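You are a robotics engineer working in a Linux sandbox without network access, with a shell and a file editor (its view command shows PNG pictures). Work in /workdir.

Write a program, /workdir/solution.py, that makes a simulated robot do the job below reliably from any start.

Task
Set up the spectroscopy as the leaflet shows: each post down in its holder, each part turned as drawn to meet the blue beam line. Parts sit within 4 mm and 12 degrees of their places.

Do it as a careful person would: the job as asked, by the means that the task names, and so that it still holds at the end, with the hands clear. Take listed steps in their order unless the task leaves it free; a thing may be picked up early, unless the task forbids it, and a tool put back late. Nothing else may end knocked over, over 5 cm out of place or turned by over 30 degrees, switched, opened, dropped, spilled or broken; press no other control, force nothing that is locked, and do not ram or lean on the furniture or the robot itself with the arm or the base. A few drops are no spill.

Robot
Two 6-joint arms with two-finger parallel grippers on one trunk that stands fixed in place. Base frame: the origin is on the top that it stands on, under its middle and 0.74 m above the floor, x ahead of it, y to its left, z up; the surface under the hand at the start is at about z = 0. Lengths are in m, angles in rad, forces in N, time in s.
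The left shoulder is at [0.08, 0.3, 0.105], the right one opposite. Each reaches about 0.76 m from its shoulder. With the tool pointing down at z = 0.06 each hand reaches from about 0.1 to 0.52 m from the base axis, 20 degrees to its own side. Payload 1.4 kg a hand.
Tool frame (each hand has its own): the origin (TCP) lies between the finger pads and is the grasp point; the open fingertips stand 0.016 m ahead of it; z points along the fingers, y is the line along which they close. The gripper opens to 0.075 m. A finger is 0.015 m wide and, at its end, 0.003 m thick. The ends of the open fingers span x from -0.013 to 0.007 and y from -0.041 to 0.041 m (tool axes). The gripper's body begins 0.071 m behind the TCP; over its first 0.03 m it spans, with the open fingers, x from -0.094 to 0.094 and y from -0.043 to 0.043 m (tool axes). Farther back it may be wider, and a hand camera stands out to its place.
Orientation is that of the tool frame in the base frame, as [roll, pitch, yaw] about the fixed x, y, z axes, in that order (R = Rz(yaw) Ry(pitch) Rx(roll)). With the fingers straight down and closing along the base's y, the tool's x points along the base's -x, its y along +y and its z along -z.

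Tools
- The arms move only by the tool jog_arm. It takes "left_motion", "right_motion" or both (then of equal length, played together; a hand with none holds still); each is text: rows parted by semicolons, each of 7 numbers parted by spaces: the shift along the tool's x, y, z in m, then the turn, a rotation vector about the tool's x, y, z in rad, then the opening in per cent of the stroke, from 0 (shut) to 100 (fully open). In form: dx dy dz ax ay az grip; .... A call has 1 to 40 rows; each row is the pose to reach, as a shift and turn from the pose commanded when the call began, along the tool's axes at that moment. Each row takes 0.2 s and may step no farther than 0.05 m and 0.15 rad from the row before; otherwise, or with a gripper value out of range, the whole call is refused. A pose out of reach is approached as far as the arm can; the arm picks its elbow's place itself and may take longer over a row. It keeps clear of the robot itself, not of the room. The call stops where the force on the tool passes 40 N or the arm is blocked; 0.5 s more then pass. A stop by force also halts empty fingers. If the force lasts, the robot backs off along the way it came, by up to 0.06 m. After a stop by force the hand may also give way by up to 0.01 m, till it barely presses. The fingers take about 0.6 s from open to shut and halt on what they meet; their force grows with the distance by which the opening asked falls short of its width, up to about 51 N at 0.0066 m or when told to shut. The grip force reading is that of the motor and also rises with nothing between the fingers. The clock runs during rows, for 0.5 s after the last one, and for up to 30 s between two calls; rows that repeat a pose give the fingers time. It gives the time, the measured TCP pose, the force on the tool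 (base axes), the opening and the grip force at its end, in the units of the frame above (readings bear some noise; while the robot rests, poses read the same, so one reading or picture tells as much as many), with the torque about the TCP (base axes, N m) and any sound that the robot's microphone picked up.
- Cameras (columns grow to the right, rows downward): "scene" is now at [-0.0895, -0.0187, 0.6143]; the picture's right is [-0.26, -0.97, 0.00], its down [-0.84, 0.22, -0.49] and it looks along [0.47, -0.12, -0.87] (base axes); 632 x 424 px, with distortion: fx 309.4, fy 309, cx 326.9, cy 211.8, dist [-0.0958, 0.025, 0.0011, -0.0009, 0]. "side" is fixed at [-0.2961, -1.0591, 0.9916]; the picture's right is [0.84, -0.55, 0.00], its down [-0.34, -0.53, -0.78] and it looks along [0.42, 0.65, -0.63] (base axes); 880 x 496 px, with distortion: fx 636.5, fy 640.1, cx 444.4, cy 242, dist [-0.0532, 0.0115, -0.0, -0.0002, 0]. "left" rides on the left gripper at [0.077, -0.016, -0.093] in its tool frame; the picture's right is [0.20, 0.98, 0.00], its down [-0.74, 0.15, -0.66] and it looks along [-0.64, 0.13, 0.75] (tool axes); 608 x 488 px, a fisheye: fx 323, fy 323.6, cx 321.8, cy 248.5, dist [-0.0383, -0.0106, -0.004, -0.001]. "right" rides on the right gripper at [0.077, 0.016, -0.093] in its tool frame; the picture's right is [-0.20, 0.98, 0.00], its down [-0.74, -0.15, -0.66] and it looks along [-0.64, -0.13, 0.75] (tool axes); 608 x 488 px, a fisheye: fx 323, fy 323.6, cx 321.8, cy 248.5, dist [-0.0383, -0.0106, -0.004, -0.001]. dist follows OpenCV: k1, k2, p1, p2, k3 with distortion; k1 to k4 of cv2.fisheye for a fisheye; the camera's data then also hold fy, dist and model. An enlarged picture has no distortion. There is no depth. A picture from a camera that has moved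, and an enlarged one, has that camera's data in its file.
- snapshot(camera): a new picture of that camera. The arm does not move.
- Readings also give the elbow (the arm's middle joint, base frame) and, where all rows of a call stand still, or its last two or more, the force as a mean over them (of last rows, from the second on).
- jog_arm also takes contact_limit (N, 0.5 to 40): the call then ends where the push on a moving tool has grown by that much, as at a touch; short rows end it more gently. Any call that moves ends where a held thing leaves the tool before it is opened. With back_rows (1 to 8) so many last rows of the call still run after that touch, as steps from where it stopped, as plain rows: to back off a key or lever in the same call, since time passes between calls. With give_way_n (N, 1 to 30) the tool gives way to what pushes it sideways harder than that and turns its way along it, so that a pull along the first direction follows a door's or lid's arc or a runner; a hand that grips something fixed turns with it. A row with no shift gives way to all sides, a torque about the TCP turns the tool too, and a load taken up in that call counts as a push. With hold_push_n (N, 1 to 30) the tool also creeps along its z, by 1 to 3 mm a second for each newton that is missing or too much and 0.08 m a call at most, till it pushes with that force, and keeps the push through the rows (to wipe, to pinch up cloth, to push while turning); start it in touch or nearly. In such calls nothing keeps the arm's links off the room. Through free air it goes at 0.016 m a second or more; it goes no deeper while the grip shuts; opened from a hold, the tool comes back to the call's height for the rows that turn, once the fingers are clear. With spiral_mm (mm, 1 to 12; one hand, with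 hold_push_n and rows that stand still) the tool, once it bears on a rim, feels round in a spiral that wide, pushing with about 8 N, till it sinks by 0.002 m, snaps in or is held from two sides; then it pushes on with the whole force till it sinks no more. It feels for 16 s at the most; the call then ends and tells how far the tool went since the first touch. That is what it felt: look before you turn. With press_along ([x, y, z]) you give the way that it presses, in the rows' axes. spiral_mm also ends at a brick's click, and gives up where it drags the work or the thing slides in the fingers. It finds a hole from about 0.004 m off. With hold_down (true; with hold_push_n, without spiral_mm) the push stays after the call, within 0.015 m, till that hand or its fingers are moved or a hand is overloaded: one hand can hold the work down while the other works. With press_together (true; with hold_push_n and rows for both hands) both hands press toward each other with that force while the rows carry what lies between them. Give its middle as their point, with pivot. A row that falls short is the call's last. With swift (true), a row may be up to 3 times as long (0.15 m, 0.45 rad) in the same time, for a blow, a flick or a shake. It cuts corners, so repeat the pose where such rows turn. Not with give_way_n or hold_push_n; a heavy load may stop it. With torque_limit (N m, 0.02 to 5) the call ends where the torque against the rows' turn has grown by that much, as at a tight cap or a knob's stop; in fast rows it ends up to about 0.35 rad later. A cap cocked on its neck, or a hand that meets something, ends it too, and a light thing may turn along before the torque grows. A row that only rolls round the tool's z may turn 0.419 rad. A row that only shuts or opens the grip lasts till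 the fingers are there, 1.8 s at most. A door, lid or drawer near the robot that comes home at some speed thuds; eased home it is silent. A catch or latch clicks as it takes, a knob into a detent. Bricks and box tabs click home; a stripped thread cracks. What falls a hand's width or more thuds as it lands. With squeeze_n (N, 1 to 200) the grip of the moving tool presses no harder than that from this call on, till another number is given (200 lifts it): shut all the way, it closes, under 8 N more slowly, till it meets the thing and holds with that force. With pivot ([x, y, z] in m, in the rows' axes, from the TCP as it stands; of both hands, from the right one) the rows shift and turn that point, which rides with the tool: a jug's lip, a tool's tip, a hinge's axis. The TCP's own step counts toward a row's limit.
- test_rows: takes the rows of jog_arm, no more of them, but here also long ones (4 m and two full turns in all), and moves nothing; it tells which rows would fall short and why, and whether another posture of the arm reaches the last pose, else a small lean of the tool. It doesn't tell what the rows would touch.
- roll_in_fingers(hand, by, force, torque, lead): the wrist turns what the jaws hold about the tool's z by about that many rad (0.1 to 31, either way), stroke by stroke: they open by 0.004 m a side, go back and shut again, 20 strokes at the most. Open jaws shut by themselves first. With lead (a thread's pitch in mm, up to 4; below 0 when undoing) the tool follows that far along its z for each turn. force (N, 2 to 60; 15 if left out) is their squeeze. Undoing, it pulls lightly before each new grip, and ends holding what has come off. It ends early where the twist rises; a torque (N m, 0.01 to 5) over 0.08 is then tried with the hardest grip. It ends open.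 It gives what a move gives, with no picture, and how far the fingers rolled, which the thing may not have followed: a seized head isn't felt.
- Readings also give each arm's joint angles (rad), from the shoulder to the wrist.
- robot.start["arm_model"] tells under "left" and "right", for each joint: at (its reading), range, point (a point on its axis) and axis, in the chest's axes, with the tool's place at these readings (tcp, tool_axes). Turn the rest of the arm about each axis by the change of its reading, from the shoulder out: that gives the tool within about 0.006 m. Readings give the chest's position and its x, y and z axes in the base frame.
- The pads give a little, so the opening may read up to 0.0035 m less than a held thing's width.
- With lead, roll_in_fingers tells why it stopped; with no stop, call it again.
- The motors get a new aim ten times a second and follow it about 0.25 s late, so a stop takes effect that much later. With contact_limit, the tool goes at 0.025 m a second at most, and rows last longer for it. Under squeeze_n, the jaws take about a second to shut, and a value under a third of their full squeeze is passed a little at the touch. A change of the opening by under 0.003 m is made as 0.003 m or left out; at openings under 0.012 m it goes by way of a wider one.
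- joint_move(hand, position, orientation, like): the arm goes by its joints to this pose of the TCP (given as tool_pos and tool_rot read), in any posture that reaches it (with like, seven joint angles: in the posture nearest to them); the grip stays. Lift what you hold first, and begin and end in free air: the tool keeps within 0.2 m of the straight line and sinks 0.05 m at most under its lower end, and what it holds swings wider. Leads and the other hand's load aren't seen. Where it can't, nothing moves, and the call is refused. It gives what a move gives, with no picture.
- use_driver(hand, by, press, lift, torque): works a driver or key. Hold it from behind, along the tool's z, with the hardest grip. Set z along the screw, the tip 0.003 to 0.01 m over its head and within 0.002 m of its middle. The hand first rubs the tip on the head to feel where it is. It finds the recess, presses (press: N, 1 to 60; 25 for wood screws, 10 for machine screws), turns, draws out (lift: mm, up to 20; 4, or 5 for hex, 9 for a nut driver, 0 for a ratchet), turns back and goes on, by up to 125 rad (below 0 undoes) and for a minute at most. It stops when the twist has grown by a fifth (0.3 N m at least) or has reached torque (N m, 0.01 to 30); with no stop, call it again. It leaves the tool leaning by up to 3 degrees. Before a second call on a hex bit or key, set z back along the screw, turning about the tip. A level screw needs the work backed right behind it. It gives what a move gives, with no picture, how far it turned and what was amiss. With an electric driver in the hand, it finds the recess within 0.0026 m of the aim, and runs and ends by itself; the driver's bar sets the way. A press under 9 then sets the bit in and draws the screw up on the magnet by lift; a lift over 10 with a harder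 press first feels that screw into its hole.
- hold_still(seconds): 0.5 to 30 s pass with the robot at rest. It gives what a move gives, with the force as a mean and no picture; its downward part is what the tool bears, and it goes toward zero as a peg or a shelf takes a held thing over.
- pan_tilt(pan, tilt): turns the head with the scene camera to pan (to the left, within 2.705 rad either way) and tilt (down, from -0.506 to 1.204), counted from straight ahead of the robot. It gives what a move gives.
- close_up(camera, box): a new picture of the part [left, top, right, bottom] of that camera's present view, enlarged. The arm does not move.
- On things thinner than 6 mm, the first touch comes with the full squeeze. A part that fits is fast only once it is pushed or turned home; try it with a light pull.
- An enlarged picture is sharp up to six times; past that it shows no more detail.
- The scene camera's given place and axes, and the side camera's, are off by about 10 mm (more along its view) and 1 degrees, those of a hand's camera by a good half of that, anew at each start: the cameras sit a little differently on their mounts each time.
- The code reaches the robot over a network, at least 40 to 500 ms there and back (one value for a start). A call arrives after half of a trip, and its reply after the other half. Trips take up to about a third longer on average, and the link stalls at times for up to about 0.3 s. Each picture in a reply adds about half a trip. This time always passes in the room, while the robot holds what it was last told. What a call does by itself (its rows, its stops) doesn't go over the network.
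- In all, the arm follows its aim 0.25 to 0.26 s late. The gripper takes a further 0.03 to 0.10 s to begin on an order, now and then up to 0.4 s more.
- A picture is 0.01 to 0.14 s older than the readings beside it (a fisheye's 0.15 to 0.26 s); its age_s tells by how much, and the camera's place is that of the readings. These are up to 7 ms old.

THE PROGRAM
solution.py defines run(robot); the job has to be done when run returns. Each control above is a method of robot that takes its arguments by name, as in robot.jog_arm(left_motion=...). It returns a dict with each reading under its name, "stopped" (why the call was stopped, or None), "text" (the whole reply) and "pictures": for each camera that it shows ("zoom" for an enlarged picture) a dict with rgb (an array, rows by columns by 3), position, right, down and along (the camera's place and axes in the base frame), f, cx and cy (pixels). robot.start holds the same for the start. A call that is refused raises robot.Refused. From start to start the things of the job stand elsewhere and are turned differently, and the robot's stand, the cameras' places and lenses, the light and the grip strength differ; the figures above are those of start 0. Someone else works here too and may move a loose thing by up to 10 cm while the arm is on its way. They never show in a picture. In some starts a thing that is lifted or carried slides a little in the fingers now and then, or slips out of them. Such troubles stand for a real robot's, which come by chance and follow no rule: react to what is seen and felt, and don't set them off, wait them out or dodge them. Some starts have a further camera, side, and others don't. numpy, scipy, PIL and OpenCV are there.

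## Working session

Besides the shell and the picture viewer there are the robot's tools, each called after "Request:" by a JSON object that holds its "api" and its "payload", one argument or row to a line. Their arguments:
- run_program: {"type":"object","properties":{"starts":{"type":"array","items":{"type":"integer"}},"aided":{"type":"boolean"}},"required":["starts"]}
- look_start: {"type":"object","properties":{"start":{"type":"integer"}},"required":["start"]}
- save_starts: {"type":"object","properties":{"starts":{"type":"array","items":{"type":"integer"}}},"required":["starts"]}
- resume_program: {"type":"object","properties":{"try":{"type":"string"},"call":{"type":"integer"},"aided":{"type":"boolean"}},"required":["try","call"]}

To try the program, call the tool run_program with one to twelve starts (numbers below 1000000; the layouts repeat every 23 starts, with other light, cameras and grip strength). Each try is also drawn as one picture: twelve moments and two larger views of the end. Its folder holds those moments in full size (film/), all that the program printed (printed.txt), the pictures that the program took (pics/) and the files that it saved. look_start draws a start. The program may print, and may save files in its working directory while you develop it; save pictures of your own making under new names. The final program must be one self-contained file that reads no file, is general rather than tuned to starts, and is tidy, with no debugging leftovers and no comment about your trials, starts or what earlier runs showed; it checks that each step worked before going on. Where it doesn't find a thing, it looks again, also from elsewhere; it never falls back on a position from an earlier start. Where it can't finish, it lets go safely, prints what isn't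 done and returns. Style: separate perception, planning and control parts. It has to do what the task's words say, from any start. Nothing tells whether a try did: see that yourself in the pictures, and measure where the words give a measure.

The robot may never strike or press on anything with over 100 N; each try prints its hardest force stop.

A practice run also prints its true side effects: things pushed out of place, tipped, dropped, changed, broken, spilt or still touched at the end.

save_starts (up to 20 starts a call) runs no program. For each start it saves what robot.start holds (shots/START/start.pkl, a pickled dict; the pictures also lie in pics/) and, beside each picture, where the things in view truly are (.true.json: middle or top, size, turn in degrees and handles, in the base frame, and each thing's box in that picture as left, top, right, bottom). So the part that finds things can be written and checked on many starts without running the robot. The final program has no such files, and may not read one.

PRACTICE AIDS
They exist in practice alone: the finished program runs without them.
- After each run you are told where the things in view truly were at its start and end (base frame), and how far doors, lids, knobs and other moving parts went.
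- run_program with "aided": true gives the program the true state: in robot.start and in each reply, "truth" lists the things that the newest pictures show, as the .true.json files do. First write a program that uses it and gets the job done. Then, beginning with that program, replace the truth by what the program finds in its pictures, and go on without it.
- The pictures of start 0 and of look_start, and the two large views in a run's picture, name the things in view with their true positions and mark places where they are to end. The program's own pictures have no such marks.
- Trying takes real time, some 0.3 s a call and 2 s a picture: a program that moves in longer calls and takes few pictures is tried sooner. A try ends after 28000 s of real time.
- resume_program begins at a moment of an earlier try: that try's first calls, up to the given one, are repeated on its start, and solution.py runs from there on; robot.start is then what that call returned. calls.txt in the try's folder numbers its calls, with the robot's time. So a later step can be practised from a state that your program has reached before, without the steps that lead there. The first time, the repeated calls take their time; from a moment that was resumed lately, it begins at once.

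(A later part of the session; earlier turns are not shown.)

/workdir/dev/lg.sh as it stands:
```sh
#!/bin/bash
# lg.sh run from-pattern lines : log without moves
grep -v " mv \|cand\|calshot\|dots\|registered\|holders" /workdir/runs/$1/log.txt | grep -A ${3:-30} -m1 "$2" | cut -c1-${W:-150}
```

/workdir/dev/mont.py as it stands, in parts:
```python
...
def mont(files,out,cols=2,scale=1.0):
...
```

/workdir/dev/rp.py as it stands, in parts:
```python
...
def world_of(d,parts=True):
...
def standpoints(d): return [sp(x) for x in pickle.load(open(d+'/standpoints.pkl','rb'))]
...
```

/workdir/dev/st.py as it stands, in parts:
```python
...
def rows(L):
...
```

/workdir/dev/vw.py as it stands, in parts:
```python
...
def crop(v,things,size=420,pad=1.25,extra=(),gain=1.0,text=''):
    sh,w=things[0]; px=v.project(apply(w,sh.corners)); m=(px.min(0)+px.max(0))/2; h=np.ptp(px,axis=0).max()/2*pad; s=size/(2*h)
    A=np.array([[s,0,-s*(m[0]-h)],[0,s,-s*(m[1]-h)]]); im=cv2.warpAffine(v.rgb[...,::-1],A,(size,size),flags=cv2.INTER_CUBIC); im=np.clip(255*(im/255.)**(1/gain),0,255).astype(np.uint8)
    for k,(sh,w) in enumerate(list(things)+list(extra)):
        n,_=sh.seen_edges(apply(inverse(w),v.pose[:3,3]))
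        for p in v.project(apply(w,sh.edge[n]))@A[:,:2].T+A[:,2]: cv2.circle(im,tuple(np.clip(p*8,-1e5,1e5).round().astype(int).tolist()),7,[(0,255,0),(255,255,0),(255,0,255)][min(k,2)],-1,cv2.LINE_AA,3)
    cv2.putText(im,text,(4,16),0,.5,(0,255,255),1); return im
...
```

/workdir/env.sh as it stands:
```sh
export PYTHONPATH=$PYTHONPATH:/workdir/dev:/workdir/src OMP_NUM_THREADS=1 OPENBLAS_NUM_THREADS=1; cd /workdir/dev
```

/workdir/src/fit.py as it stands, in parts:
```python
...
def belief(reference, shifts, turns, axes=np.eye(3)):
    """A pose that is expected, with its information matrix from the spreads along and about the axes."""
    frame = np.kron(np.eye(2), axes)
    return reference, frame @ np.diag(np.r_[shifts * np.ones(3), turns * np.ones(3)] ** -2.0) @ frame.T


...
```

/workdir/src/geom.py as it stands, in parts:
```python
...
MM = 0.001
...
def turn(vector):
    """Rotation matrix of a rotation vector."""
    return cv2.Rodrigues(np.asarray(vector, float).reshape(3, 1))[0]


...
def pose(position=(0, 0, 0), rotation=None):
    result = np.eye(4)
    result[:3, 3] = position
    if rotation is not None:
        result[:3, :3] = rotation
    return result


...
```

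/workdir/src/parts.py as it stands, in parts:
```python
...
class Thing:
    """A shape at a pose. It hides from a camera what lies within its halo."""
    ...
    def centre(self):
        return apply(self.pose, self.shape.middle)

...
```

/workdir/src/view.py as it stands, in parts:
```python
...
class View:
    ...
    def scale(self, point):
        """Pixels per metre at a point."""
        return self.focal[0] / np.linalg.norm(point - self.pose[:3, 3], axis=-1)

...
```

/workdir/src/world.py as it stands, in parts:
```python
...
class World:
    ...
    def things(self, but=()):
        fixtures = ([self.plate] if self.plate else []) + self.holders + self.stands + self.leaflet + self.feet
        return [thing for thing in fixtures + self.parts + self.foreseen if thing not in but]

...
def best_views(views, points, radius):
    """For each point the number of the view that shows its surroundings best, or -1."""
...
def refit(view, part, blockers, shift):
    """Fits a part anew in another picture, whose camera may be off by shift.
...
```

```bash
cd /workdir; cat src/arm.py src/body.py; sed -n 1,200p src/parts.py | grep -n "cradle" 
```

```text
from calib import *
#--
# ======================================================================
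# Control: one arm
# ======================================================================

# Friction makes each joint trail its command by about TRAIL. A tremor that dies away cancels that.
TRAIL = np.array([4.5, 11, 7, 8, 7, 7]) * 1e-3
TREMOR = np.array([2.2, -1.8, 1.4, -1.1, 0.8, -0.5, 0])
TREMOR_SIGNS = np.array([(1, 1, a, b, c, 1) for a in SIGNS for b in SIGNS for c in SIGNS])


class Arm:
    """Moves an arm by joint angles. Its aim is where it would come to rest, if nothing held it."""

    def __init__(self, robot, side):
        self.robot, self.side = robot, side
        self.chain = Chain(robot.start["arm_model"][side], np.array(robot.start["chest position"]))
        self.model = ArmModel(self.chain, 1 if side == "left" else -1)
        self.correction, self.opening = np.eye(4), STROKE
        self.held = self.grasp = self.hold = self.first_hold = self.hold_width = None
        self.lens = View(robot.start["pictures"][side])
        self.read(robot.start)
        self.aim, self.lead = self.q, np.zeros(6)

    def read(self, reply):
        """Takes in a reply. Its tool pose tells the joint angles more finely than their own readings."""
        rounded = np.array(reply[self.side + "_joint angles"])[self.chain.used]
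        rotation = Rotation.from_euler("xyz", reply[self.side + "_tool_rot"]).as_matrix()
        fine = self.chain.solve(pose(reply[self.side + "_tool_pos"], rotation))[0]
        self.q = fine if np.abs(fine - rounded).max() < 0.03 else rounded
        self.width, self.stopped = reply[self.side + "_width"], reply.get("stopped")

    @property
    def tool(self):
        """True pose of the fingers."""
        return self.correction @ self.model.tool(self.q)

    def solve(self, tools):
        return self.model.solve(inverse(self.correction) @ tools)

    def balls(self, q=None):
        """Balls that cover the arm and its hand, as it stands or at other joint angles."""
        q = self.q if q is None else q
        hand = moved_balls(self.model.tool(q), hand_balls(self.width, self.model.camera))
        return np.r_[arm_balls(self.chain, q), hand[hand[:, 3] > 0]]

    def look(self):
        """A new picture from the hand."""
        view = View(self.robot.snapshot(camera=self.side)["pictures"][self.side])
        view.pose = self.tool @ self.model.camera
        return view

    def fingers(self, tool=None, width=None):
        tool, width = self.tool if tool is None else tool, width or self.width
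        return [Thing(FINGERS[sign], tool @ pose(Y * sign * width / 2), halo=1.2 * MM) for sign in SIGNS]

    def share_in_sight(self, q, points):
        """The share of the points that the hand's camera would see from other joint angles."""
        tool = self.model.tool(q)
        self.lens.pose = tool @ self.model.camera
        return 1 - hidden(self.lens, points, self.fingers(tool, self.opening)).mean()

    def motion(self, path, opening):
        """The argument that gives the robot a path of joint angles as rows."""
        rows = inverse(self.chain.forward(self.aim + self.lead)) @ self.chain.forward(path)
        texts, turned = [], np.zeros(3)
        for row in rows:
            short = turn_vector(row)
            turned = min((short, short - 2 * np.pi * unit(short)), key=lambda way: np.linalg.norm(way - turned))
            texts.append(" ".join(f"{value:.5f}" for value in (*row[:3, 3], *turned, 100 * opening / STROKE)))
        return {self.side + "_motion": ";".join(texts)}

    def permits(self, path, opening=None):
        """Whether the robot itself finds a path in reach and clear of its body."""
        path = path[np.linspace(0, len(path) - 1, min(len(path), 40)).round().astype(int)]
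        try:
            reply = self.robot.test_rows(**self.motion(path, self.opening if opening is None else opening))
        except self.robot.Refused:
            return True
        trace('permits', reply["text"])
        return "fall short" not in reply["text"]

    def send(self, aims, leads, **options):
        """Commands joint angles, each with its lead. Tells whether all of them were run."""
        for first in range(0, len(aims), 30):
            some_aims, some_leads = aims[first:first + 30], leads[first:first + 30]
            try:
                reply = self.robot.jog_arm(**self.motion(some_aims + some_leads, self.opening), **options)
            except self.robot.Refused as refusal:
                raise Barred(f"a move was refused: {refusal}") from None
            self.read(reply)
            trace('move', self, some_aims, some_leads, reply)
            self.aim, self.lead = some_aims[-1], some_leads[-1]
            if reply["stopped"] or "out of reach" in reply["text"]:
                self.aim, self.lead = self.q, np.zeros(6)
                return False
        return True

    def follow(self, path, touching=False, trembling=False, calm=True):
        """Runs through joint angles, and calms the joints' friction at the end.

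        Unless the hand is touching something, the next move counts from where this one got to."""
        sways = self.chain.forward(path[-1] + TRAIL * TREMOR_SIGNS) - self.chain.forward(path[-1])
        tremor = TRAIL * TREMOR_SIGNS[np.linalg.norm(sways[:, :3] @ (0, 0, 0.04, 1), axis=1).argmin()]
        leads = [self.lead]
        for step in np.diff(np.r_[[self.aim], path], axis=0):
            leads.append(np.sign(step) * TRAIL + (leads[-1] - np.sign(step) * TRAIL) * np.exp(-np.abs(step) / 0.003))
        leads = 1.8 * np.outer((-1) ** np.arange(len(path), 0, -1), tremor) if trembling else np.array(leads[1:])
        if calm:
            ending = TREMOR[2 * trembling:]
            path, leads = np.r_[path, [path[-1]] * len(ending)], np.r_[leads, np.outer(ending, tremor)]
        done = self.send(np.array(path), leads)
        if not touching:
            self.aim = self.q
        return done

    def paced(self, corners, pace):
        """Rows along straight lines through joint angles, easing in and out; pace 1 is the fastest."""
        corners = np.r_[[self.aim], corners]
        fine = np.concatenate([np.linspace(a, b, 10, endpoint=False) for a, b in zip(corners, corners[1:])]
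                              + [corners[-1:]])
        tools = self.chain.forward(fine)
        effort = np.max([np.linalg.norm(np.diff(tools[:, :3, 3], axis=0), axis=1) / 0.034,
                         np.linalg.norm(np.diff(tools[:, :3, :3], axis=0), axis=(1, 2)) / (0.105 * np.sqrt(2)),
                         np.abs(np.diff(fine, axis=0)).max(1) / 0.105], axis=0) / pace
        length = np.r_[0, np.cumsum(effort + 1e-9)]
        steps = np.r_[0.5, np.ones(max(int(np.ceil(length[-1] - 1)), 0)), 0.5] if length[-1] > 0.5 else np.ones(1)
        marks = np.cumsum(steps) * length[-1] / steps.sum()
        return np.transpose([np.interp(marks, length, angles) for angles in fine.T])

    def travel(self, corners, pace=1.0, **manner):
        return self.follow(self.paced(corners, pace), **manner)

    def along(self, tools, pace=0.3, **manner):
        """Moves the fingers through poses."""
        corners, margins = self.solve(np.array(tools))
        if margins.min() < -0.01 or np.abs(np.diff(np.r_[[self.aim], corners], axis=0)).max() > 1.0:
            raise Barred("the arm can't follow the line")
        return self.travel(corners, pace, **manner)

    def straight(self, target, pace=0.3, **manner):
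        start = self.correction @ self.model.tool(self.aim)
        return self.along([blend(start, target, share) for share in np.linspace(0, 1, 6)[1:]], pace, **manner)

    def settle(self, target, point, tolerance):
        """Corrects the fingers' pose till a point that rides with them is where it should be."""
        for _ in range(3):
            error = pose_error(self.tool, target, point)
            if np.linalg.norm(error[:3] * (1, 1, 0.6)) < tolerance and np.linalg.norm(error[3:]) < 20 * tolerance:
                break
            self.straight(target)

    def grip(self, opening, **options):
        """Opens or shuts the fingers, and waits till they have stopped."""
        self.opening = float(np.clip(opening, 0, STROKE))
        self.send(np.array([self.aim] * 2), np.array([self.lead] * 2), **options)
        for _ in range(5):
            width = self.width
            if opening > 0 and abs(width - self.opening) < 2 * MM:
                break
            self.send(self.aim[None], self.lead[None])
            if abs(self.width - width) < 0.4 * MM:
                break

    def back_off(self, distance):
        """Draws the fingers back along their length, as far as the arm can."""
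        tools = np.array([self.tool @ pose(-Z * distance * share) for share in np.linspace(0.2, 1, 5)])
        limits = self.chain.limits
        self.travel(np.clip(self.solve(tools)[0], limits[:, 0] + 0.02, limits[:, 1] - 0.02), 0.3)

    def take(self, part, grasp, hold):
        """Notes that the fingers hold a part, whose pose in the tool frame is given."""
        self.held, self.grasp, self.hold_width, part.held = part, grasp, self.width, True
        self.hold = self.first_hold = hold

    def release(self):
        if self.held:
            self.held.held, self.held = False, None

    def check_hold(self):
        """Raises Lost if the fingers have closed on nothing."""
        part = self.held
        if part and self.stopped:
            self.grip(0.0)
        if part and self.width < min(self.hold_width - 6 * MM, 0.5 * self.hold_width):
            part.pose = self.tool @ self.hold
            self.release()
            raise Lost(part, "slipped out of the fingers")
from parts import *
from kin import *
#--
# ======================================================================
# The robot's body: the hand in its tool frame, and balls that cover an arm
# ======================================================================

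STROKE = 75 * MM
PAD = np.array([-2, 0, 7]) * MM
# Sections of a finger in mm: z, the x of its slanted edge, its inner and its outer y.
FINGER_SECTIONS = np.array([(15.5, -5.3, 0, 2.5), (-11.7, -29, 1.1, 7.45), (-50, -63, 2.8, 23.7), (-71, -70, 3, 26)])
FINGER_FRONT = 6.6


def finger_pieces(sign, opening=0.0):
    sections = [[(x, sign * (y + opening / MM / 2), z) for x in (far, FINGER_FRONT) for y in (inner, outer)]
                for z, far, inner, outer in FINGER_SECTIONS]
    return [solid(a + b, "black") for a, b in zip(sections, sections[1:])]


def finger_points():
    points = []
    for z in (15.5, 11, 6, 0, -6, -12, -21, -31, -41, -51, -61, -71):
        far, inner, outer = (np.interp(-z, -FINGER_SECTIONS[:, 0], column) for column in FINGER_SECTIONS.T[1:])
        count = int((FINGER_FRONT - far) / (7 - 0.15 * z)) + 2
        points += [(x, y, z) for x in np.linspace(far, FINGER_FRONT, count) for y in (inner, outer)]
    return np.array(points) * MM


FINGERS = {sign: Shape(finger_pieces(sign), spacing=10 * MM) for sign in SIGNS}
FINGER_POINTS = finger_points()
PALM = Shape([block((-94, 9), (-64, 64), (-101, -62), "black")], spacing=20 * MM)
PALM_BALLS = np.array([(x, y, -86, 17) for x in np.linspace(-80, -7, 5) for y in np.linspace(-31, 31, 4)]
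                      + [(-44, 0, -120, 38), (-44, 0, -160, 40)]) * MM
HAND_CORNERS = np.array([(x, y, -86, 17) for x in (-80, -7) for y in (-31, 31)] + [(82, 0, -100, 23)]) * MM


def hand_balls(opening, camera):
    """Rows of (x, y, z, radius) that cover a hand whose camera sits at the given pose."""
    fingers = np.concatenate([(FINGER_POINTS + Y * opening / 2) * (1, sign, 1) for sign in SIGNS])
    lens = camera[:3, 3] - 8 * MM * camera[:3, 2]
    stalk = [(*(lens + share * (np.array([0, 0, -0.125]) - lens)), 11 * MM) for share in (0.3, 0.55, 0.8)]
    slides = [(x, sign * (opening / 2 + 0.014), -0.076, 0.014) for x in np.linspace(-0.083, -0.005, 5) for sign in SIGNS]
    return np.r_[np.c_[fingers, np.zeros(len(fingers))], slides, PALM_BALLS, stalk, [(*lens, 23 * MM)]]


def hand_blockers(tool, opening):
    """Shapes and poses of the pieces of a hand that its own camera sees."""
    return [(FINGERS[sign], tool @ pose(Y * sign * opening / 2)) for sign in SIGNS] + [(PALM, tool)]


def arm_balls(chain, q):
    """Balls (..., n, 4) that cover the links from the shoulder to the wrist."""
    joints = chain.skeleton(q)
    shoulder, elbow, bend, wrist = (joints[..., k, :] for k in range(4))
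    normal = unit(np.cross(Z, shoulder - chain.base))
    crank = elbow - 0.058 * np.cross(normal, unit(bend - elbow))
    centres = ([shoulder + share * (elbow - shoulder) for share in np.linspace(0.15, 1, 7)]
               + [crank + share * (bend - crank) for share in np.linspace(0.1, 1, 7)]
               + [wrist, wrist - 0.055 * np.cross(normal, unit(wrist - bend))])
    radii = np.array([42, 40, 40, 40, 42, 46, 52, 50, 44, 40, 40, 40, 42, 46, 42, 42]) * MM
    centres = np.stack(centres, -2)
    return np.concatenate([centres, np.broadcast_to(radii[:, None], centres.shape[:-1] + (1,))], -1)


def moved_balls(tools, balls):
    """Balls of the tool frame at the tool poses (..., 4, 4)."""
    centres = balls[:, :3] @ np.swapaxes(tools[..., :3, :3], -1, -2) + tools[..., None, :3, 3]
    return np.concatenate([centres, np.broadcast_to(balls[:, 3:], centres.shape[:-1] + (1,))], -1)


# What stands fixed: the head's pole, and each arm's foot with its plate.
POLE_BALLS = np.array([(0.01 - 0.3 * z, 0, z, 0.048 if z < 0.12 else 0.035) for z in np.arange(0.02, 0.45, 0.035)]
                      + [(-0.13, 0, z, 0.09) for z in (0.5, 0.56, 0.62)])
ARM_FOOT = Shape([block((-38, 38), (-102, 102), (0, 8), "black"), rod(2, (0, 0), (0, 65), 42, "black", sides=8),
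                  rod(2, (0, 0), (65, 145), 58, "black", sides=8)], spacing=20 * MM)
FOOT_HULL = Shape([(np.r_[ARM_FOOT.pieces[0][0], ARM_FOOT.pieces[1][0]], "black"), ARM_FOOT.pieces[2]], spacing=20 * MM)
68:def cradle_shape():
117:    cradle_grips = ([((x, 0, 58), turn(X * roll) @ Y, 36, 6 * abs(roll) + abs(x) / 12)
130:        Kind("cradle", cradle_shape(), None, 2, cradle_grips + by_post),
158:    ("end mirror", (-128, 72), -90), ("cradle", (-42, 72), 0), ("cube table", (42, 72), 0),
160:    ("cube", (65, "cube table"), 0), ("cell", (62.4, "cradle"), 0),
162:    ("jacket", (61.4, "cradle", "cell"), 0))}
```

```bash
cd /workdir; grep "cand cradle" runs/023_start80/log.txt | cut -c1-150; echo; for r in runs/02[0-3]_*; do grep -h "  cand" $r/log.txt | awk -v r=$r '{n=NF; for(i=1;i<=NF;i++) if($i ~ /^w[0-9]/){w=substr($i,2); sh=$(i-1); sc=$(i-2); th=$(i-3)}; if(th>0 && sh>0.29 && w>1.5) print r, $0}'; done | cut -c1-150 | head -70
```

```text
[  70   10]   cand cradle 0 0.41 0.30 w0.7 [170.  241.   35.7]
[  70   10]   cand cradle 0 0.25 0.18 w0.4 [ 557.5 -104.7   35.9]
[  70   10]   cand cradle 0 0.22 0.20 w1.0 [539.4 -64.2  37.3]
[ 156  114]   cand cradle 0 0.41 0.26 w1.7 [170.  241.   35.7]
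[ 157  114]   cand cradle 0 0.25 0.17 w0.8 [ 557.5 -104.7   35.9]
[ 158  114]   cand cradle 0 0.22 0.17 w2.3 [539.4 -64.2  37.3]
[ 178  114]   cand cradle 1 0.31 0.16 w2.3 [198.8 261.8  24.6]
[ 179  114]   cand cradle 1 0.27 0.25 w1.6 [534.7  71.1  32.9]
[ 179  114]   cand cradle 1 0.23 0.18 w1.3 [556.3 126.4  26.7]
[ 202  150]   cand cradle 0 0.13 0.07 w3.0 [ 239.9 -457.    35.5]
[ 203  150]   cand cradle 1 0.15 0.10 w2.3 [ 166.7 -451.    35.6]
[ 204  150]   cand cradle 2 0.14 0.13 w2.8 [ 201.2 -426.8   41.1]
[ 205  150]   cand cradle 2 0.14 0.08 w2.9 [ 212.1 -456.1   40.8]
[ 219  172]   cand cradle 0 0.37 0.29 w2.6 [166.9 240.   37. ]
[ 220  172]   cand cradle 1 0.18 0.07 w2.9 [173.3 220.4  14.3]
[ 220  172]   cand cradle 1 0.16 0.06 w2.7 [195.2 236.5  23. ]
[ 220  172]   cand cradle 1 0.15 0.09 w2.8 [204.4 284.7  24.5]
[ 221  172]   cand cradle 2 0.25 0.05 w2.9 [192.8 257.7  55. ]
[ 221  172]   cand cradle 2 0.17 0.08 w2.5 [195.3 275.4  29.4]
[ 221  172]   cand cradle 2 0.14 0.06 w3.8 [202.9 227.5  57.2]
[ 237  195]   cand cradle 0 0.20 0.17 w3.4 [543.2 -62.   35.5]
[ 237  195]   cand cradle 0 0.19 0.14 w1.4 [561.6 -97.7  33.3]
[ 238  195]   cand cradle 0 0.15 0.11 w2.3 [ 536.5 -148.1   33.9]
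[ 238  195]   cand cradle 0 0.24 0.15 w2.5 [565.9 -76.8  33.7]
[ 238  195]   cand cradle 0 0.16 0.08 w3.5 [ 531.2 -100.5   35.1]
[ 238  195]   cand cradle 0 0.15 0.13 w1.4 [ 556.9 -102.2   35.5]
[ 238  195]   cand cradle 1 0.30 0.21 w1.4 [ 553.9 -110.1   35.6]
[ 238  195]   cand cradle 1 0.21 0.15 w0.4 [ 560.4 -130.9   25.2]
[ 238  195]   cand cradle 1 0.15 0.13 w0.9 [557.2 -67.9  26.4]
[ 239  195]   cand cradle 1 0.30 0.18 w0.9 [554.7 -99.6  35.4]
[ 239  195]   cand cradle 1 0.20 0.12 w0.8 [553.7 -66.5  24.5]
[ 239  195]   cand cradle 1 0.18 0.10 w3.1 [ 532.9 -132.2   24.9]
[ 240  195]   cand cradle 2 0.22 0.18 w3.8 [518.6 -63.4  51.2]
[ 240  195]   cand cradle 2 0.21 0.15 w2.7 [ 524.1 -128.9   38. ]
[ 240  195]   cand cradle 2 0.20 0.16 w3.5 [519.4 -88.6  41.4]
[ 241  195]   cand cradle 2 0.30 0.14 w3.8 [522.  -51.5  59. ]
[ 241  195]   cand cradle 2 0.27 0.13 w2.2 [553.7 -76.8  54.9]
[ 241  195]   cand cradle 2 0.26 0.18 w3.7 [528.9 -94.8  56.9]
[ 251  210]   cand cradle 0 0.25 0.19 w3.1 [557.7 -42.8  35.3]
[ 251  210]   cand cradle 0 0.23 0.12 w1.4 [575.3 -22.3  35.5]
[ 251  210]   cand cradle 0 0.20 0.14 w4.5 [522.  -41.6  34.3]
[ 251  210]   cand cradle 0 0.22 0.17 w1.4 [580.9 -33.3  40.3]
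[ 251  210]   cand cradle 1 0.22 0.21 w3.0 [545.6 -96.3  35.5]
[ 252  210]   cand cradle 1 0.18 0.12 w3.7 [529.3 -62.8  24.4]
[ 252  210]   cand cradle 1 0.14 0.14 w3.1 [550.2 -46.9  35.1]
[ 252  210]   cand cradle 1 0.24 0.21 w3.5 [546.6 -86.9  37. ]
[ 252  210]   cand cradle 1 0.19 0.13 w3.2 [538.6 -33.9  28.7]
[ 252  210]   cand cradle 1 0.17 0.13 w0.3 [569.1 -56.6  26.1]
[ 253  210]   cand cradle 2 0.33 0.19 w4.5 [532.1 -36.   56.3]
[ 253  210]   cand cradle 2 0.27 0.15 w4.8 [520.9 -56.5  57.7]
[ 253  210]   cand cradle 2 0.26 0.21 w1.8 [562.8 -49.3  50.7]
[ 254  210]   cand cradle 2 0.32 0.25 w1.3 [549.4 -27.9  56.3]
[ 254  210]   cand cradle 2 0.24 0.18 w4.2 [535.  -90.8  50.9]
[ 254  210]   cand cradle 2 0.24 0.13 w4.4 [516.9 -21.   35.2]
[ 267  228]   cand cradle 0 0.22 0.17 w3.3 [556.1 -47.4  36.4]
[ 267  228]   cand cradle 0 0.22 0.16 w1.2 [583.6 -40.   35.8]
[ 267  228]   cand cradle 0 0.18 0.13 w3.0 [551.7  11.4  37.7]
[ 268  228]   cand cradle 0 0.18 0.11 w1.4 [570.4 -26.7  37.1]
[ 268  228]   cand cradle 0 0.18 0.12 w1.3 [567.1 -53.2  32.7]
[ 268  228]   cand cradle 0 0.15 0.08 w3.3 [542.4  15.4  35.3]
[ 268  228]   cand cradle 1 0.20 0.11 w2.5 [546.1   4.5  24.4]
[ 269  228]   cand cradle 1 0.20 0.11 w2.5 [544.1 -31.8  24.4]
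[ 269  228]   cand cradle 1 0.28 0.31 w3.1 [538.6  -7.6  35.6]

runs/022_start69 [ 355  333]   cand cradle 1 0.24 0.31 w2.5 [406.9  47.4  24.3]
runs/022_start70 [ 144  134]   cand mirror 1 0.42 0.30 w2.3 [ 562.9 -209.9   21.5]
runs/022_start71 [ 137  105]   cand mirror 1 0.52 0.45 w3.2 [275.4 229.3  50. ]
runs/022_start71 [ 137  105]   cand mirror 1 0.33 0.38 w4.5 [ 344.9 -148.8   23.4]
runs/023_start80 [ 269  228]   cand cradle 1 0.28 0.31 w3.1 [538.6  -7.6  35.6]
runs/023_start81 [ 401  328]   cand cradle 1 0.45 0.37 w2.7 [433.4 388.6  16.3]
runs/023_start94 [ 166  109]   cand mirror 1 0.32 0.39 w4.6 [ 347.2 -142.9   23. ]
runs/023_start94 [ 220  176]   cand mirror 2 0.26 0.35 w4.0 [274.1 244.   43.2]
runs/023_start94 [ 337  284]   cand cradle 1 0.43 0.43 w2.4 [491.8 441.3  25.5]
```

```bash
cd /workdir; . env.sh; cat ../src/view.py; cat > fp.py <<'E'
"""python fp.py run kind [x y yaw]: a part of the surveyed world (or an upright one at x y yaw) in the standpoints that see it best"""
from rp import *
from vw import crop
d='/workdir/runs/'+sys.argv[1]; arms,W=world_of(d); S=standpoints(d); k=KINDS[sys.argv[2]]
p=[p for p in W.parts if p.kind is k]; W.parts=[q for q in W.parts if q.kind is not k]
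if len(sys.argv)>3: x,y,yaw=map(float,sys.argv[3:6]); p=[Thing(k.shape,pose((x*MM,y*MM,0),turn(Z*np.radians(yaw))),k)]
p=p[0]; p.information=belief(p.pose,(3*MM,3*MM,MM),.03)[1]; rows=[]
for vs,bl in S:
    n=best_views(vs,p.centre[None],p.shape.radius)[0]
    if n>=0:
        v=vs[n]; sc,ins,g=refit(v,p,W.things()+bl,3*MM)
        if ins>.4: rows.append((v.scale(p.centre)*ins,crop(v,[(k.shape,g.pose)],size=300,gain=1.1,text='%.2f s%.2f x%d'%(sc,ins,v.scale(p.centre)))))
mont([r[1] for r in sorted(rows,key=lambda r:-r[0])[:5]],'/workdir/pics/%s.png'%os.environ.get('OUT','a'),5)
E
python fp.py 023_start80 cradle; OUT=b python fp.py 023_start80 cradle 169 241 36; python - <<'E'
import cv2,numpy as np
a,b=cv2.imread('/workdir/pics/a.png'),cv2.imread('/workdir/pics/b.png'); w=max(a.shape[1],b.shape[1]); f=lambda i:np.pad(i,((0,0),(0,w-i.shape[1]),(0,0))); cv2.imwrite('/workdir/pics/a.png',np.r_[f(a),f(b)])
E
```

```text
from shape import *
#--
# ======================================================================
# Perception, part 1: pictures and their cameras
# ======================================================================

PLUS = cv2.getStructuringElement(cv2.MORPH_CROSS, (3, 3))


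class View:
    """One picture with its lens and the pose of its camera."""

    def __init__(self, picture):
        self.rgb = np.ascontiguousarray(picture["rgb"])
        self.size = self.rgb.shape[1::-1]
        self.focal = np.array([picture["f"], picture.get("fy", picture["f"])], float)
        self.centre = np.array([picture["cx"], picture["cy"]], float) - 0.5
        self.lens = picture.get("model") if picture.get("dist") is not None else None
        self.dist = np.asarray(picture["dist"], float) if self.lens else None
        left, _, right = np.linalg.svd(np.array([picture[k] for k in ("right", "down", "along")], float).T)
        self.stated = pose(picture["position"], left @ right)
        self.pose, self.on_dots = self.stated, False
        self.open, self.openings = np.full(self.rgb.shape[:2], 255, np.uint8), 0

    def pixels(self, local):
        """Pixels of points given in the camera's frame."""
        x, y, z = local[..., 0], local[..., 1], local[..., 2]
        k = self.dist
        if self.lens == "fisheye":
            r = np.hypot(x, y) + 1e-12
            t = np.minimum(np.arctan2(r, z), 1.45)
            t2 = t * t
            scale = t * (1 + t2 * (k[0] + t2 * (k[1] + t2 * (k[2] + t2 * k[3])))) / r
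            x, y = x * scale, y * scale
        else:
            z = np.maximum(z, 1e-3)
            x, y = x / z, y / z
            if self.lens:
                r2 = np.minimum(x * x + y * y, 4.0)
                scale = 1 + r2 * (k[0] + r2 * (k[1] + r2 * k[4]))
                x, y = (x * scale + 2 * k[2] * x * y + k[3] * (r2 + 2 * x * x),
                        y * scale + k[2] * (r2 + 2 * y * y) + 2 * k[3] * x * y)
        return np.stack([x, y], -1) * self.focal + self.centre

    def project(self, points):
        return self.pixels(apply(inverse(self.pose), points))

    def rays(self, pixels):
        """Unit directions of pixels, in the world."""
        flat = np.asarray(pixels, float).reshape(-1, 1, 2)
        matrix = np.array([[self.focal[0], 0, self.centre[0]], [0, self.focal[1], self.centre[1]], [0, 0, 1]])
        if self.lens == "fisheye":
            xy = cv2.fisheye.undistortPoints(flat, matrix, self.dist)
        else:
            xy = cv2.undistortPointsIter(flat, matrix, self.dist, None, None, (cv2.TERM_CRITERIA_COUNT, 20, 0))
        local = unit(np.c_[xy.reshape(-1, 2), np.ones(len(flat))])
        return (local @ self.pose[:3, :3].T).reshape(np.shape(pixels)[:-1] + (3,))

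    def on_level(self, pixels, height):
        """World points at a given height that the pixels show."""
        rays = self.rays(pixels)
        return self.pose[:3, 3] + rays * ((height - self.pose[2, 3]) / np.minimum(rays[..., 2:], -1e-3))

    def inside(self, pixels, border=2):
        return np.all((pixels >= border) & (pixels <= np.array(self.size) - 1 - border), axis=-1)

    def scale(self, point):
        """Pixels per metre at a point."""
        return self.focal[0] / np.linalg.norm(point - self.pose[:3, 3], axis=-1)

    @cached_property
    def white(self):
        """The colour of the table's top."""
        width, height = self.size
        grid = np.mgrid[4:width:8, 4:height:8].reshape(2, -1).T
        spots = self.on_level(grid, 0.0)
        on_table = (np.abs(spots[:, 0] - 0.33) < 0.33) & (np.abs(spots[:, 1]) < 0.7)
        colours = sample(layers(self)[0], grid[on_table] if on_table.sum() > 300 else grid) + 1.0
        bright = colours[colours.min(1) >= 0.45 * np.percentile(colours.min(1), 90)]
        unclipped = bright[bright.max(1) < 248] if (bright.max(1) < 248).mean() > 0.05 else bright
        tint = np.median(unclipped / unclipped.mean(1, keepdims=True), axis=0)
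        return tint * np.percentile((colours / tint).max(1), 90)

    def paints(self, colours):
        """How well colours of this picture (rows, columns, 3) fit each of the paints."""
        return paint_fits(np.where(colours.min(2, keepdims=True) > 240, 1, colours / self.white).astype(np.float32))

    def coarse(self, factor):
        return open_maps(self, factor, self.openings)

    def leave_out(self, clouds):
        """From now on, searches pass over the outlines of these clouds of points, and no others."""
        self.open, self.openings = np.full(self.rgb.shape[:2], 255, np.uint8), self.openings + 1
        for cloud in clouds:
            if apply(inverse(self.pose), cloud)[:, 2].min() > 0.01:
                hull = cv2.convexHull(np.clip(self.project(cloud), -3000, 3000).round().astype(np.int32))
                cv2.fillConvexPoly(self.open, hull, 0)
        self.open = cv2.erode(self.open, PLUS)


def shrunk(image, factor):
    return cv2.resize(image, None, fx=1 / factor, fy=1 / factor, interpolation=cv2.INTER_AREA)


@lru_cache(maxsize=5)
def layers(view):
    """A view's smoothed colours, its edge tensor and the level of its grain."""
    return cv2.GaussianBlur(view.rgb, (0, 0), 0.8), *edge_tensor(view.rgb, 1.0)


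@lru_cache(maxsize=44)
def coarse_maps(view, factor):
    """Maps of a view's edges in eight directions and of its paints, that many times smaller."""
    tensor, floor = edge_tensor(shrunk(view.rgb, factor), 0.7)
    lines = []
    for angle in np.arange(8, dtype=np.float32) * np.float32(np.pi / 8):
        strength = np.maximum(across(tensor, np.cos(angle), np.sin(angle)) - floor / 2, 0)
        lines.append(cv2.dilate(strength / (strength + floor + 0.01), PLUS))
    clutter = cv2.GaussianBlur(np.mean(lines, axis=0), (0, 0), 3)
    lines = [cv2.GaussianBlur(line, (0, 0), 0.7) - 0.5 * clutter for line in lines]
    paints = view.paints(shrunk(cv2.GaussianBlur(view.rgb, (0, 0), 0.8), factor))
    return np.array([(120 * layer).astype(np.int8) for layer in (*lines, *paints)])


@lru_cache(maxsize=3)
def open_maps(view, factor, _version):
    """The coarse maps with a border, and blank where the view is left out."""
    return np.pad(coarse_maps(view, factor) * (shrunk(view.open, factor) > 127), ((0, 0), (1, 1), (1, 1)))


def sample(image, pixels):
    """Bilinear values of an image at pixels (..., 2)."""
    flat = np.asarray(pixels, np.float32).reshape(-1, 2)
    grid = np.zeros(((len(flat) // 512 + 1) * 512, 2), np.float32)
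    grid[:len(flat)] = flat
    values = cv2.remap(image, grid.reshape(-1, 512, 2), None, cv2.INTER_LINEAR, borderMode=cv2.BORDER_REPLICATE)
    return values.reshape((-1,) + image.shape[2:])[:len(flat)].reshape(np.shape(pixels)[:-1] + image.shape[2:])


def edge_tensor(rgb, blur):
    """Products of the colour gradients, and the strength up to which an edge may be mere grain."""
    image = cv2.GaussianBlur(np.log(rgb.astype(np.float32) + 25), (0, 0), blur)
    grey = image.mean(2, keepdims=True)
    image = grey + 1.5 * (image - grey)
    dx, dy = (cv2.Scharr(image, -1, *way, scale=blur / 32) for way in ((1, 0), (0, 1)))
    tensor = np.stack([(dx * dx).sum(2), (dx * dy).sum(2), (dy * dy).sum(2)], -1)
    strength = (tensor[..., 0] + tensor[..., 2])[::3, ::3]
    return tensor, 1.5 * float(np.sqrt(np.percentile(np.r_[strength[strength > 1e-9], 0], 40))) + 0.004


def across(tensor, nx, ny):
    """Strength of an edge whose normal is (nx, ny)."""
    normal = tensor[..., 0] * nx * nx + 2 * tensor[..., 1] * nx * ny + tensor[..., 2] * ny * ny
    return np.sqrt(np.maximum(3.5 * normal - 2.5 * (tensor[..., 0] + tensor[..., 2]), 0))


def ramp(value, start, end):
    return np.clip((value - start) / (end - start), 0, 1)


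def paint_fits(colours):
    """How well balanced colours (rows, columns, 3) fit each of the paints, from 0 to 1."""
    hue, saturation, value = cv2.split(cv2.cvtColor(colours, cv2.COLOR_RGB2HSV))
    vivid = ramp(saturation, 0.25, 0.45) * ramp(saturation * value, 0.06, 0.12)
    dark = ramp(value, 0.48, 0.36) * (1 - vivid)
    plain = (1 - dark) * (1 - vivid)
    fits = dict(grey=plain, steel=1 - vivid - 0.5 * dark, glass=plain, black=dark)
    for paint, (low, high) in dict(red=(-20, 5), orange=(13, 40), gold=(30, 55), green=(105, 160),
                                   blue=(200, 235), purple=(255, 295)).items():
        off = np.abs(wrap(hue - (low + high) / 2, 360)) - (high - low) / 2
        fits[paint] = vivid * ramp(off, 7, 0)
    return np.stack([fits[paint] for paint in PAINTS])
```

View /workdir/pics/a.png

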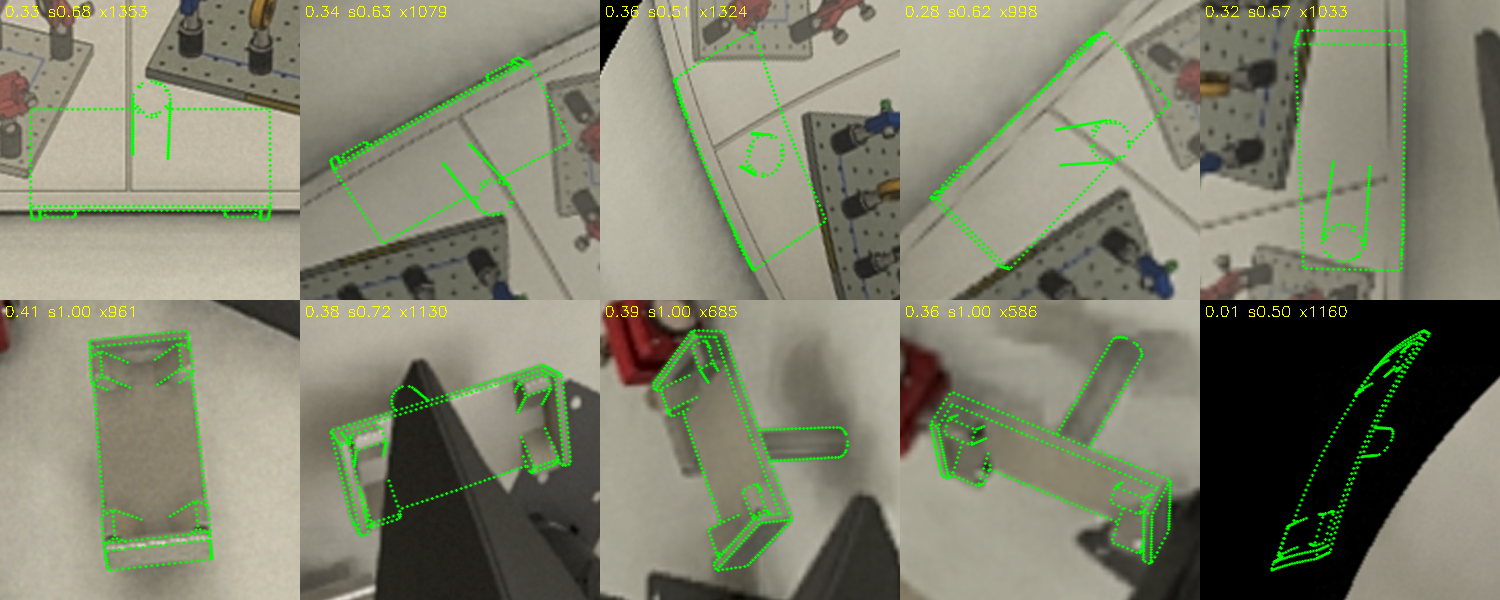

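```bash
cd /workdir; W=130 dev/lg.sh 023_start114 "PLAN cube [0-9]" 260 | grep -v "inhand\|update cube table" | head -95
```

```text
[ 689  634] PLAN cube 8.4 R w20/36/36 lean 29/30 goal
[ 695  640]   update cube 0.49 sight 1.00 [-0. -3.  3.] [-0.4  0.3 -0.9] at [ 544.5 -320.4   13.1] v047_cube
[ 697  643]   update cube 0.48 sight 1.00 [-0.3 -0.1 -0. ] [ 0.  -0.  -0.2] at [ 544.2 -320.4   13.1] v048_cube
[ 707  657]  closed cube width 19.6 of 20.0 [-1.9  1.3 -2.4] [ 0.1  0.4 -0. ]
[ 737  679]  down to -1.4 [2.  1.3 7.4] [ 1.1 -0.7 -0.2] F [-1.3 -3.4 -0.6]
[ 748  687]  down to -1.4 [5.6 1.4 7.3] [ 1.1 -0.9 -0. ] F [1.1 1.5 2.6]
[ 765  699]  down to -1.4 [-0.5  3.2  7.8] [ 1.4 -0.7  0.1] F [0.  0.1 1.1]
[ 784  712]  down to -1.4 [2.3 1.  7.6] [ 0.7 -0.8  0. ] F [1.  1.3 3. ]
[ 802  724]  down to -1.4 [1.1 0.3 7.2] [ 1.  -0.9 -0.2] F [-0.2  0.5  2.9]
[ 820  737]  down to -1.4 [0.4 1.4 7. ] [ 0.7 -1.  -0.1] F [-0.7 -2.5  0.7]
[ 837  749]  down to -1.4 [3.  0.4 7.1] [ 0.9 -0.8 -0. ] F [0.3 1.1 3.6]
[ 857  762]  down to -1.4 [1.8 0.5 7.1] [ 0.9 -1.   0.2] F [-1.  -1.2  1.7]
[ 876  774]  down to -1.4 [4.5 1.4 7.6] [ 0.8 -0.7  0. ] F [0.7 3.2 4. ]
[ 889  782]  down to -1.4 [-1.7  1.   7.4] [ 0.8 -0.6 -0.1] F [-0.9 -1.   1.4]
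[ 902  790]  down to -1.4 [3.  1.7 7.8] [ 0.7 -0.8  0.1] F [1.4 2.9 4.6]
[ 919  803]  down to -1.4 [-0.3  1.4  7.7] [ 0.7 -0.7  0.4] F [ 0.5 -0.5  0.3]
[ 937  815]  down to -1.4 [2.5 1.2 7.6] [ 0.7 -1.   0.1] F [0.3 1.7 5.1]
[ 950  824]  down to -1.4 [4.3 0.2 7.4] [ 0.9 -1.1  0.3] F [-1.1 -1.2  2.2]
[ 967  834]  down to -1.4 [5.3 0.8 7.6] [ 1.1 -0.8  0.2] F [-0.3  0.3  2. ]
[ 985  847]  down to -1.4 [-2.9  3.2  7.5] [ 1.  -0.7  0.2] F [-0.5 -1.   1.6]
[1002  860]  down to -1.4 [5.3 1.5 7.4] [ 0.8 -1.  -0.1] F [-1.3 -5.7 -2.3]
[1021  872]  down to -1.4 [-2.4  0.5  6.2] [ 1.  -0.7  0. ] F [-1.3 -2.9 -0.8]
[1038  884]  down to -1.4 [4.5 1.6 7.9] [ 0.4 -0.5 -0.3] F [0.8 1.1 2.7]
[1055  897]  down to -1.4 [-1.2 -1.1  6.3] [ 1.  -0.4 -0. ] F [0.7 2.9 3.2]
[1073  910]  down to -1.4 [1.1 5.8 7.9] [ 1.2 -0.7  0.2] F [0.  0.4 2.9]
[1090  923]  down to -1.4 [ 0.9 -2.1  7.7] [ 1.1 -0.7  0.1] F [-1.7 -2.7  0.5]
[1106  933]  down to -1.4 [0.1 4.9 7.3] [ 1.2 -1.   0.3] F [-0.8 -3.   1.7]
[1122  946]  down to -1.4 [ 4.3 -2.   7.9] [ 0.6 -0.7  0.1] F [-0.4  0.8  2.8]
[1140  958]  down to -1.4 [-1.6  4.   7.5] [ 1.  -0.9  0.1] F [0.5 0.6 5.2]
[1157  971]  down to -1.4 [ 4.5 -1.1  7.7] [ 0.9 -0.6  0.4] F [0.4 0.7 4.2]
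[1161  974] PRINT the cube did not go in
[1177  980] boards [(0.00012193532948993356, 2.438757864468776e-05), (0.0004329871788361308, 0.0003043152181559144)]
[1177  980] PLAN cube 7.1 R w20/0/36 lean 30/30 goal
[1208 1007]  down to -1.4 [1.7 0.3 7.1] [ 0.6 -1.1  0. ] F [-0.2 -0.3  2.3]
[1223 1018]  down to -1.4 [3.8 0.9 7.5] [ 1.1 -0.8  0. ] F [-0.3 -2.3  0.6]
[1237 1028]  down to -1.4 [-0.8  0.4  7.1] [ 0.3 -0.9  0.1] F [-1.3 -0.9  1.3]
[1256 1040]  down to -1.4 [1.9 0.8 7.3] [ 0.8 -0.7 -0. ] F [ 0.6 -0.8  1.4]
[1271 1050]  down to -1.4 [0.1 0.9 6.7] [ 0.9 -0.8  0.1] F [ 0.3 -0.2  3.1]
[1289 1063]  down to -1.4 [1.4 4.1 7.6] [ 1.4 -0.7  0. ] F [0.9 1.6 2.6]
[1306 1075]  down to -1.4 [ 2.  -0.9  7.7] [ 0.6 -0.7  0.2] F [-0.2 -2.1  1.4]
[1324 1087]  down to -1.4 [1.4 0.9 7.9] [ 0.9 -0.9 -0.1] F [1.4 3.8 4.2]
[1340 1100]  down to -1.4 [3.9 0.4 7.1] [ 0.9 -0.9  0.1] F [-0.9  0.9  1.8]
[1356 1112]  down to -1.4 [-0.6  0.6  6.9] [ 0.5 -0.7  0.3] F [-1.5 -2.5  1.6]
[1368 1120]  down to -1.4 [3.  1.9 7.3] [ 0.7 -1.1  0.1] F [0.  0.8 2.6]
[1382 1130]  down to -1.4 [-0.4  0.7  6.8] [ 0.9 -0.7 -0. ] F [ 0.1 -1.7  0.1]
[1398 1143]  down to -1.4 [-1.   0.4  6.7] [ 0.5 -0.3  0. ] F [-0.9 -1.5  0.4]
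[1417 1155]  down to -1.4 [ 2.7 -1.7  8. ] [ 0.7 -0.9 -0.3] F [-2.3 -4.8 -0.2]
[1433 1168]  down to -1.4 [6.1 1.7 7.7] [ 1.1 -1.  -0. ] F [1.6 3.3 3.9]
[1450 1180]  down to -1.4 [-3.6  1.9  7.8] [ 0.9 -0.7  0.2] F [-0.1  2.5  4.5]
[1469 1193]  down to -1.4 [5.5 0.7 7.1] [ 1.  -1.  -0.1] F [-1.  -3.1  0.3]
[1481 1200]  down to -1.4 [-1.2  0.1  7.4] [ 0.8 -1.  -0.3] F [0.3 1.8 3.8]
[1499 1213]  down to -1.4 [6.6 4.4 7.8] [ 1.4 -1.4 -0.3] F [1.3 4.  4.3]
[1516 1226]  down to -1.4 [-1.5 -2.4  7.8] [ 0.6 -0.8 -0. ] F [-0.8 -2.9  0.3]
[1534 1239]  down to -1.4 [1.5 3.3 7.7] [ 1.  -0.8 -0.1] F [-1.9 -4.6 -0.8]
[1551 1252]  down to -1.4 [ 1.1 -1.4  7.9] [ 0.7 -0.9  0.2] F [0.5 1.7 4.5]
[1571 1265]  down to -1.4 [0.7 5.7 7.5] [ 1.2 -0.8 -0. ] F [0.1 1.7 4.8]
[1588 1277]  down to -1.4 [ 1.8 -1.8  7.6] [ 0.9 -0.8  0.3] F [-0.7 -5.6  0. ]
[1607 1290]  down to -1.4 [-2.4  4.8  7.8] [ 1.  -0.6  0.3] F [0.8 2.5 5.3]
[1626 1303]  down to -1.4 [ 3.4 -2.1  7.8] [ 0.9 -0.8  0.2] F [1.  2.1 4.7]
[1630 1306] PRINT the cube did not go in
[1643 1312] boards [(8.159822904180367e-05, 9.588453053404426e-05), (0.0004034171475799226, 6.36553530083705e-05)]
[1643 1312] PLAN cube 8.5 R w20/0/36 lean 34/34 goal
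[1673 1338]  down to -1.4 [0.7 1.3 7.7] [ 0.8 -0.7  0.2] F [0.8 1.5 2.8]
[1686 1348]  down to -1.4 [3.3 0.8 7.4] [ 1.  -0.9  0. ] F [-0.4 -2.7  1. ]
[1703 1360]  down to -1.4 [0.3 0.8 7.3] [ 0.8 -0.8  0.3] F [-0.6 -1.1  1.4]
[1721 1373]  down to -1.4 [2.3 1.5 7.5] [ 0.7 -0.7  0.1] F [-0.6  0.3  2.4]
[1738 1385]  down to -1.4 [ 0.9 -0.3  7.3] [ 0.8 -0.8 -0.2] F [0.5 0.2 1.2]
[1751 1394]  down to -1.4 [1.8 0.6 7.1] [ 0.4 -1.   0. ] F [0.5 2.1 5.8]
[1763 1402]  down to -1.4 [3.3 0.1 7.2] [ 0.9 -0.7  0.2] F [-0.3 -0.8  2.3]
[1779 1414]  down to -1.4 [1.6 0.9 7.3] [ 0.8 -0.9 -0.2] F [-0.2 -0.2  2.9]
[1795 1427]  down to -1.4 [4.3 0.5 7.3] [ 0.9 -1.  -0.3] F [-0.3  0.2  2.5]
[1811 1439]  down to -1.4 [0.7 0.5 7.2] [ 0.5 -1.  -0.1] F [-0.7 -0.8  1.1]
[1827 1452]  down to -1.4 [2.9 2.9 7.2] [ 1.3 -0.8 -0.3] F [-0.3 -0.1  2.2]
[1843 1464]  down to -1.4 [ 0.7 -0.2  7.3] [ 1.  -0.9 -0.2] F [0.1 1.6 3.1]
[1859 1477]  down to -1.4 [1.7 3.  7.7] [ 1.1 -0.9 -0.2] F [-0.1  1.1  2.8]
[1874 1489]  down to -1.4 [ 3.2 -0.8  7.7] [ 0.4 -1.3  0. ] F [0.2 3.2 5.2]
[1883 1495]  down to -1.4 [5.  0.1 7.1] [ 0.8 -0.7  0. ] F [0.2 1.6 2.9]
[1899 1508]  down to -1.4 [-4.6  1.6  4.3] [ 0.3 -0.5  0.2] F [ 0.3 -1.1  1.2]
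[1913 1520]  down to -1.4 [4.8 1.1 7.4] [ 0.4 -0.5  0.5] F [-0.2 -0.6  1.5]
[1926 1533]  down to -1.4 [-2.4 -0.3  8.2] [ 0.5 -0.8  0.1] F [0.5 3.5 4. ]
[1942 1545]  down to -1.4 [4.1 1.3 7.3] [ 0.4 -0.7  0. ] F [0.  0.  3.1]
[1960 1558]  down to -1.4 [-1.4 -1.2  7.9] [ 0.7 -0.9  0.4] F [-0.3  0.4  3.1]
[1977 1568]  down to -1.4 [1.9 4.9 7.8] [ 1.3 -0.8 -0. ] F [-0.6 -3.8 -0.6]
[1995 1581]  down to -1.4 [ 0.8 -1.1  8. ] [ 0.8 -0.6  0.3] F [0.  0.9 2.7]
[2007 1589]  down to -1.4 [0.8 5.  8.2] [ 1.  -0.7 -0.1] F [0.8 3.7 3.1]
[2024 1602]  down to -1.4 [ 4.  -2.   7.9] [ 0.9 -0.9  0.1] F [0.1 0.7 3.5]
[2042 1614]  down to -1.4 [-2.3  4.7  7.9] [ 1.1 -0.7  0.1] F [1.1 4.3 4.9]
[2054 1624]  down to -1.4 [ 4.6 -0.7  8.2] [ 0.7 -0.8 -0.1] F [-0.6  1.4  2.7]
[2058 1628] PRINT the cube did not go in
[2069 1633] boards [(0.00013241308507406236, 0.0004848021154424331), (0.00038972300873924443, 6.986940719706119e-06)]
[2069 1633] PLAN cube 9.8 R w20/0/36 lean 37/38 goal
[2090 1656]  down to -1.4 [1.6 0.5 7.1] [ 0.8 -0.7 -0.1] F [0.9 2.3 2.3]
```

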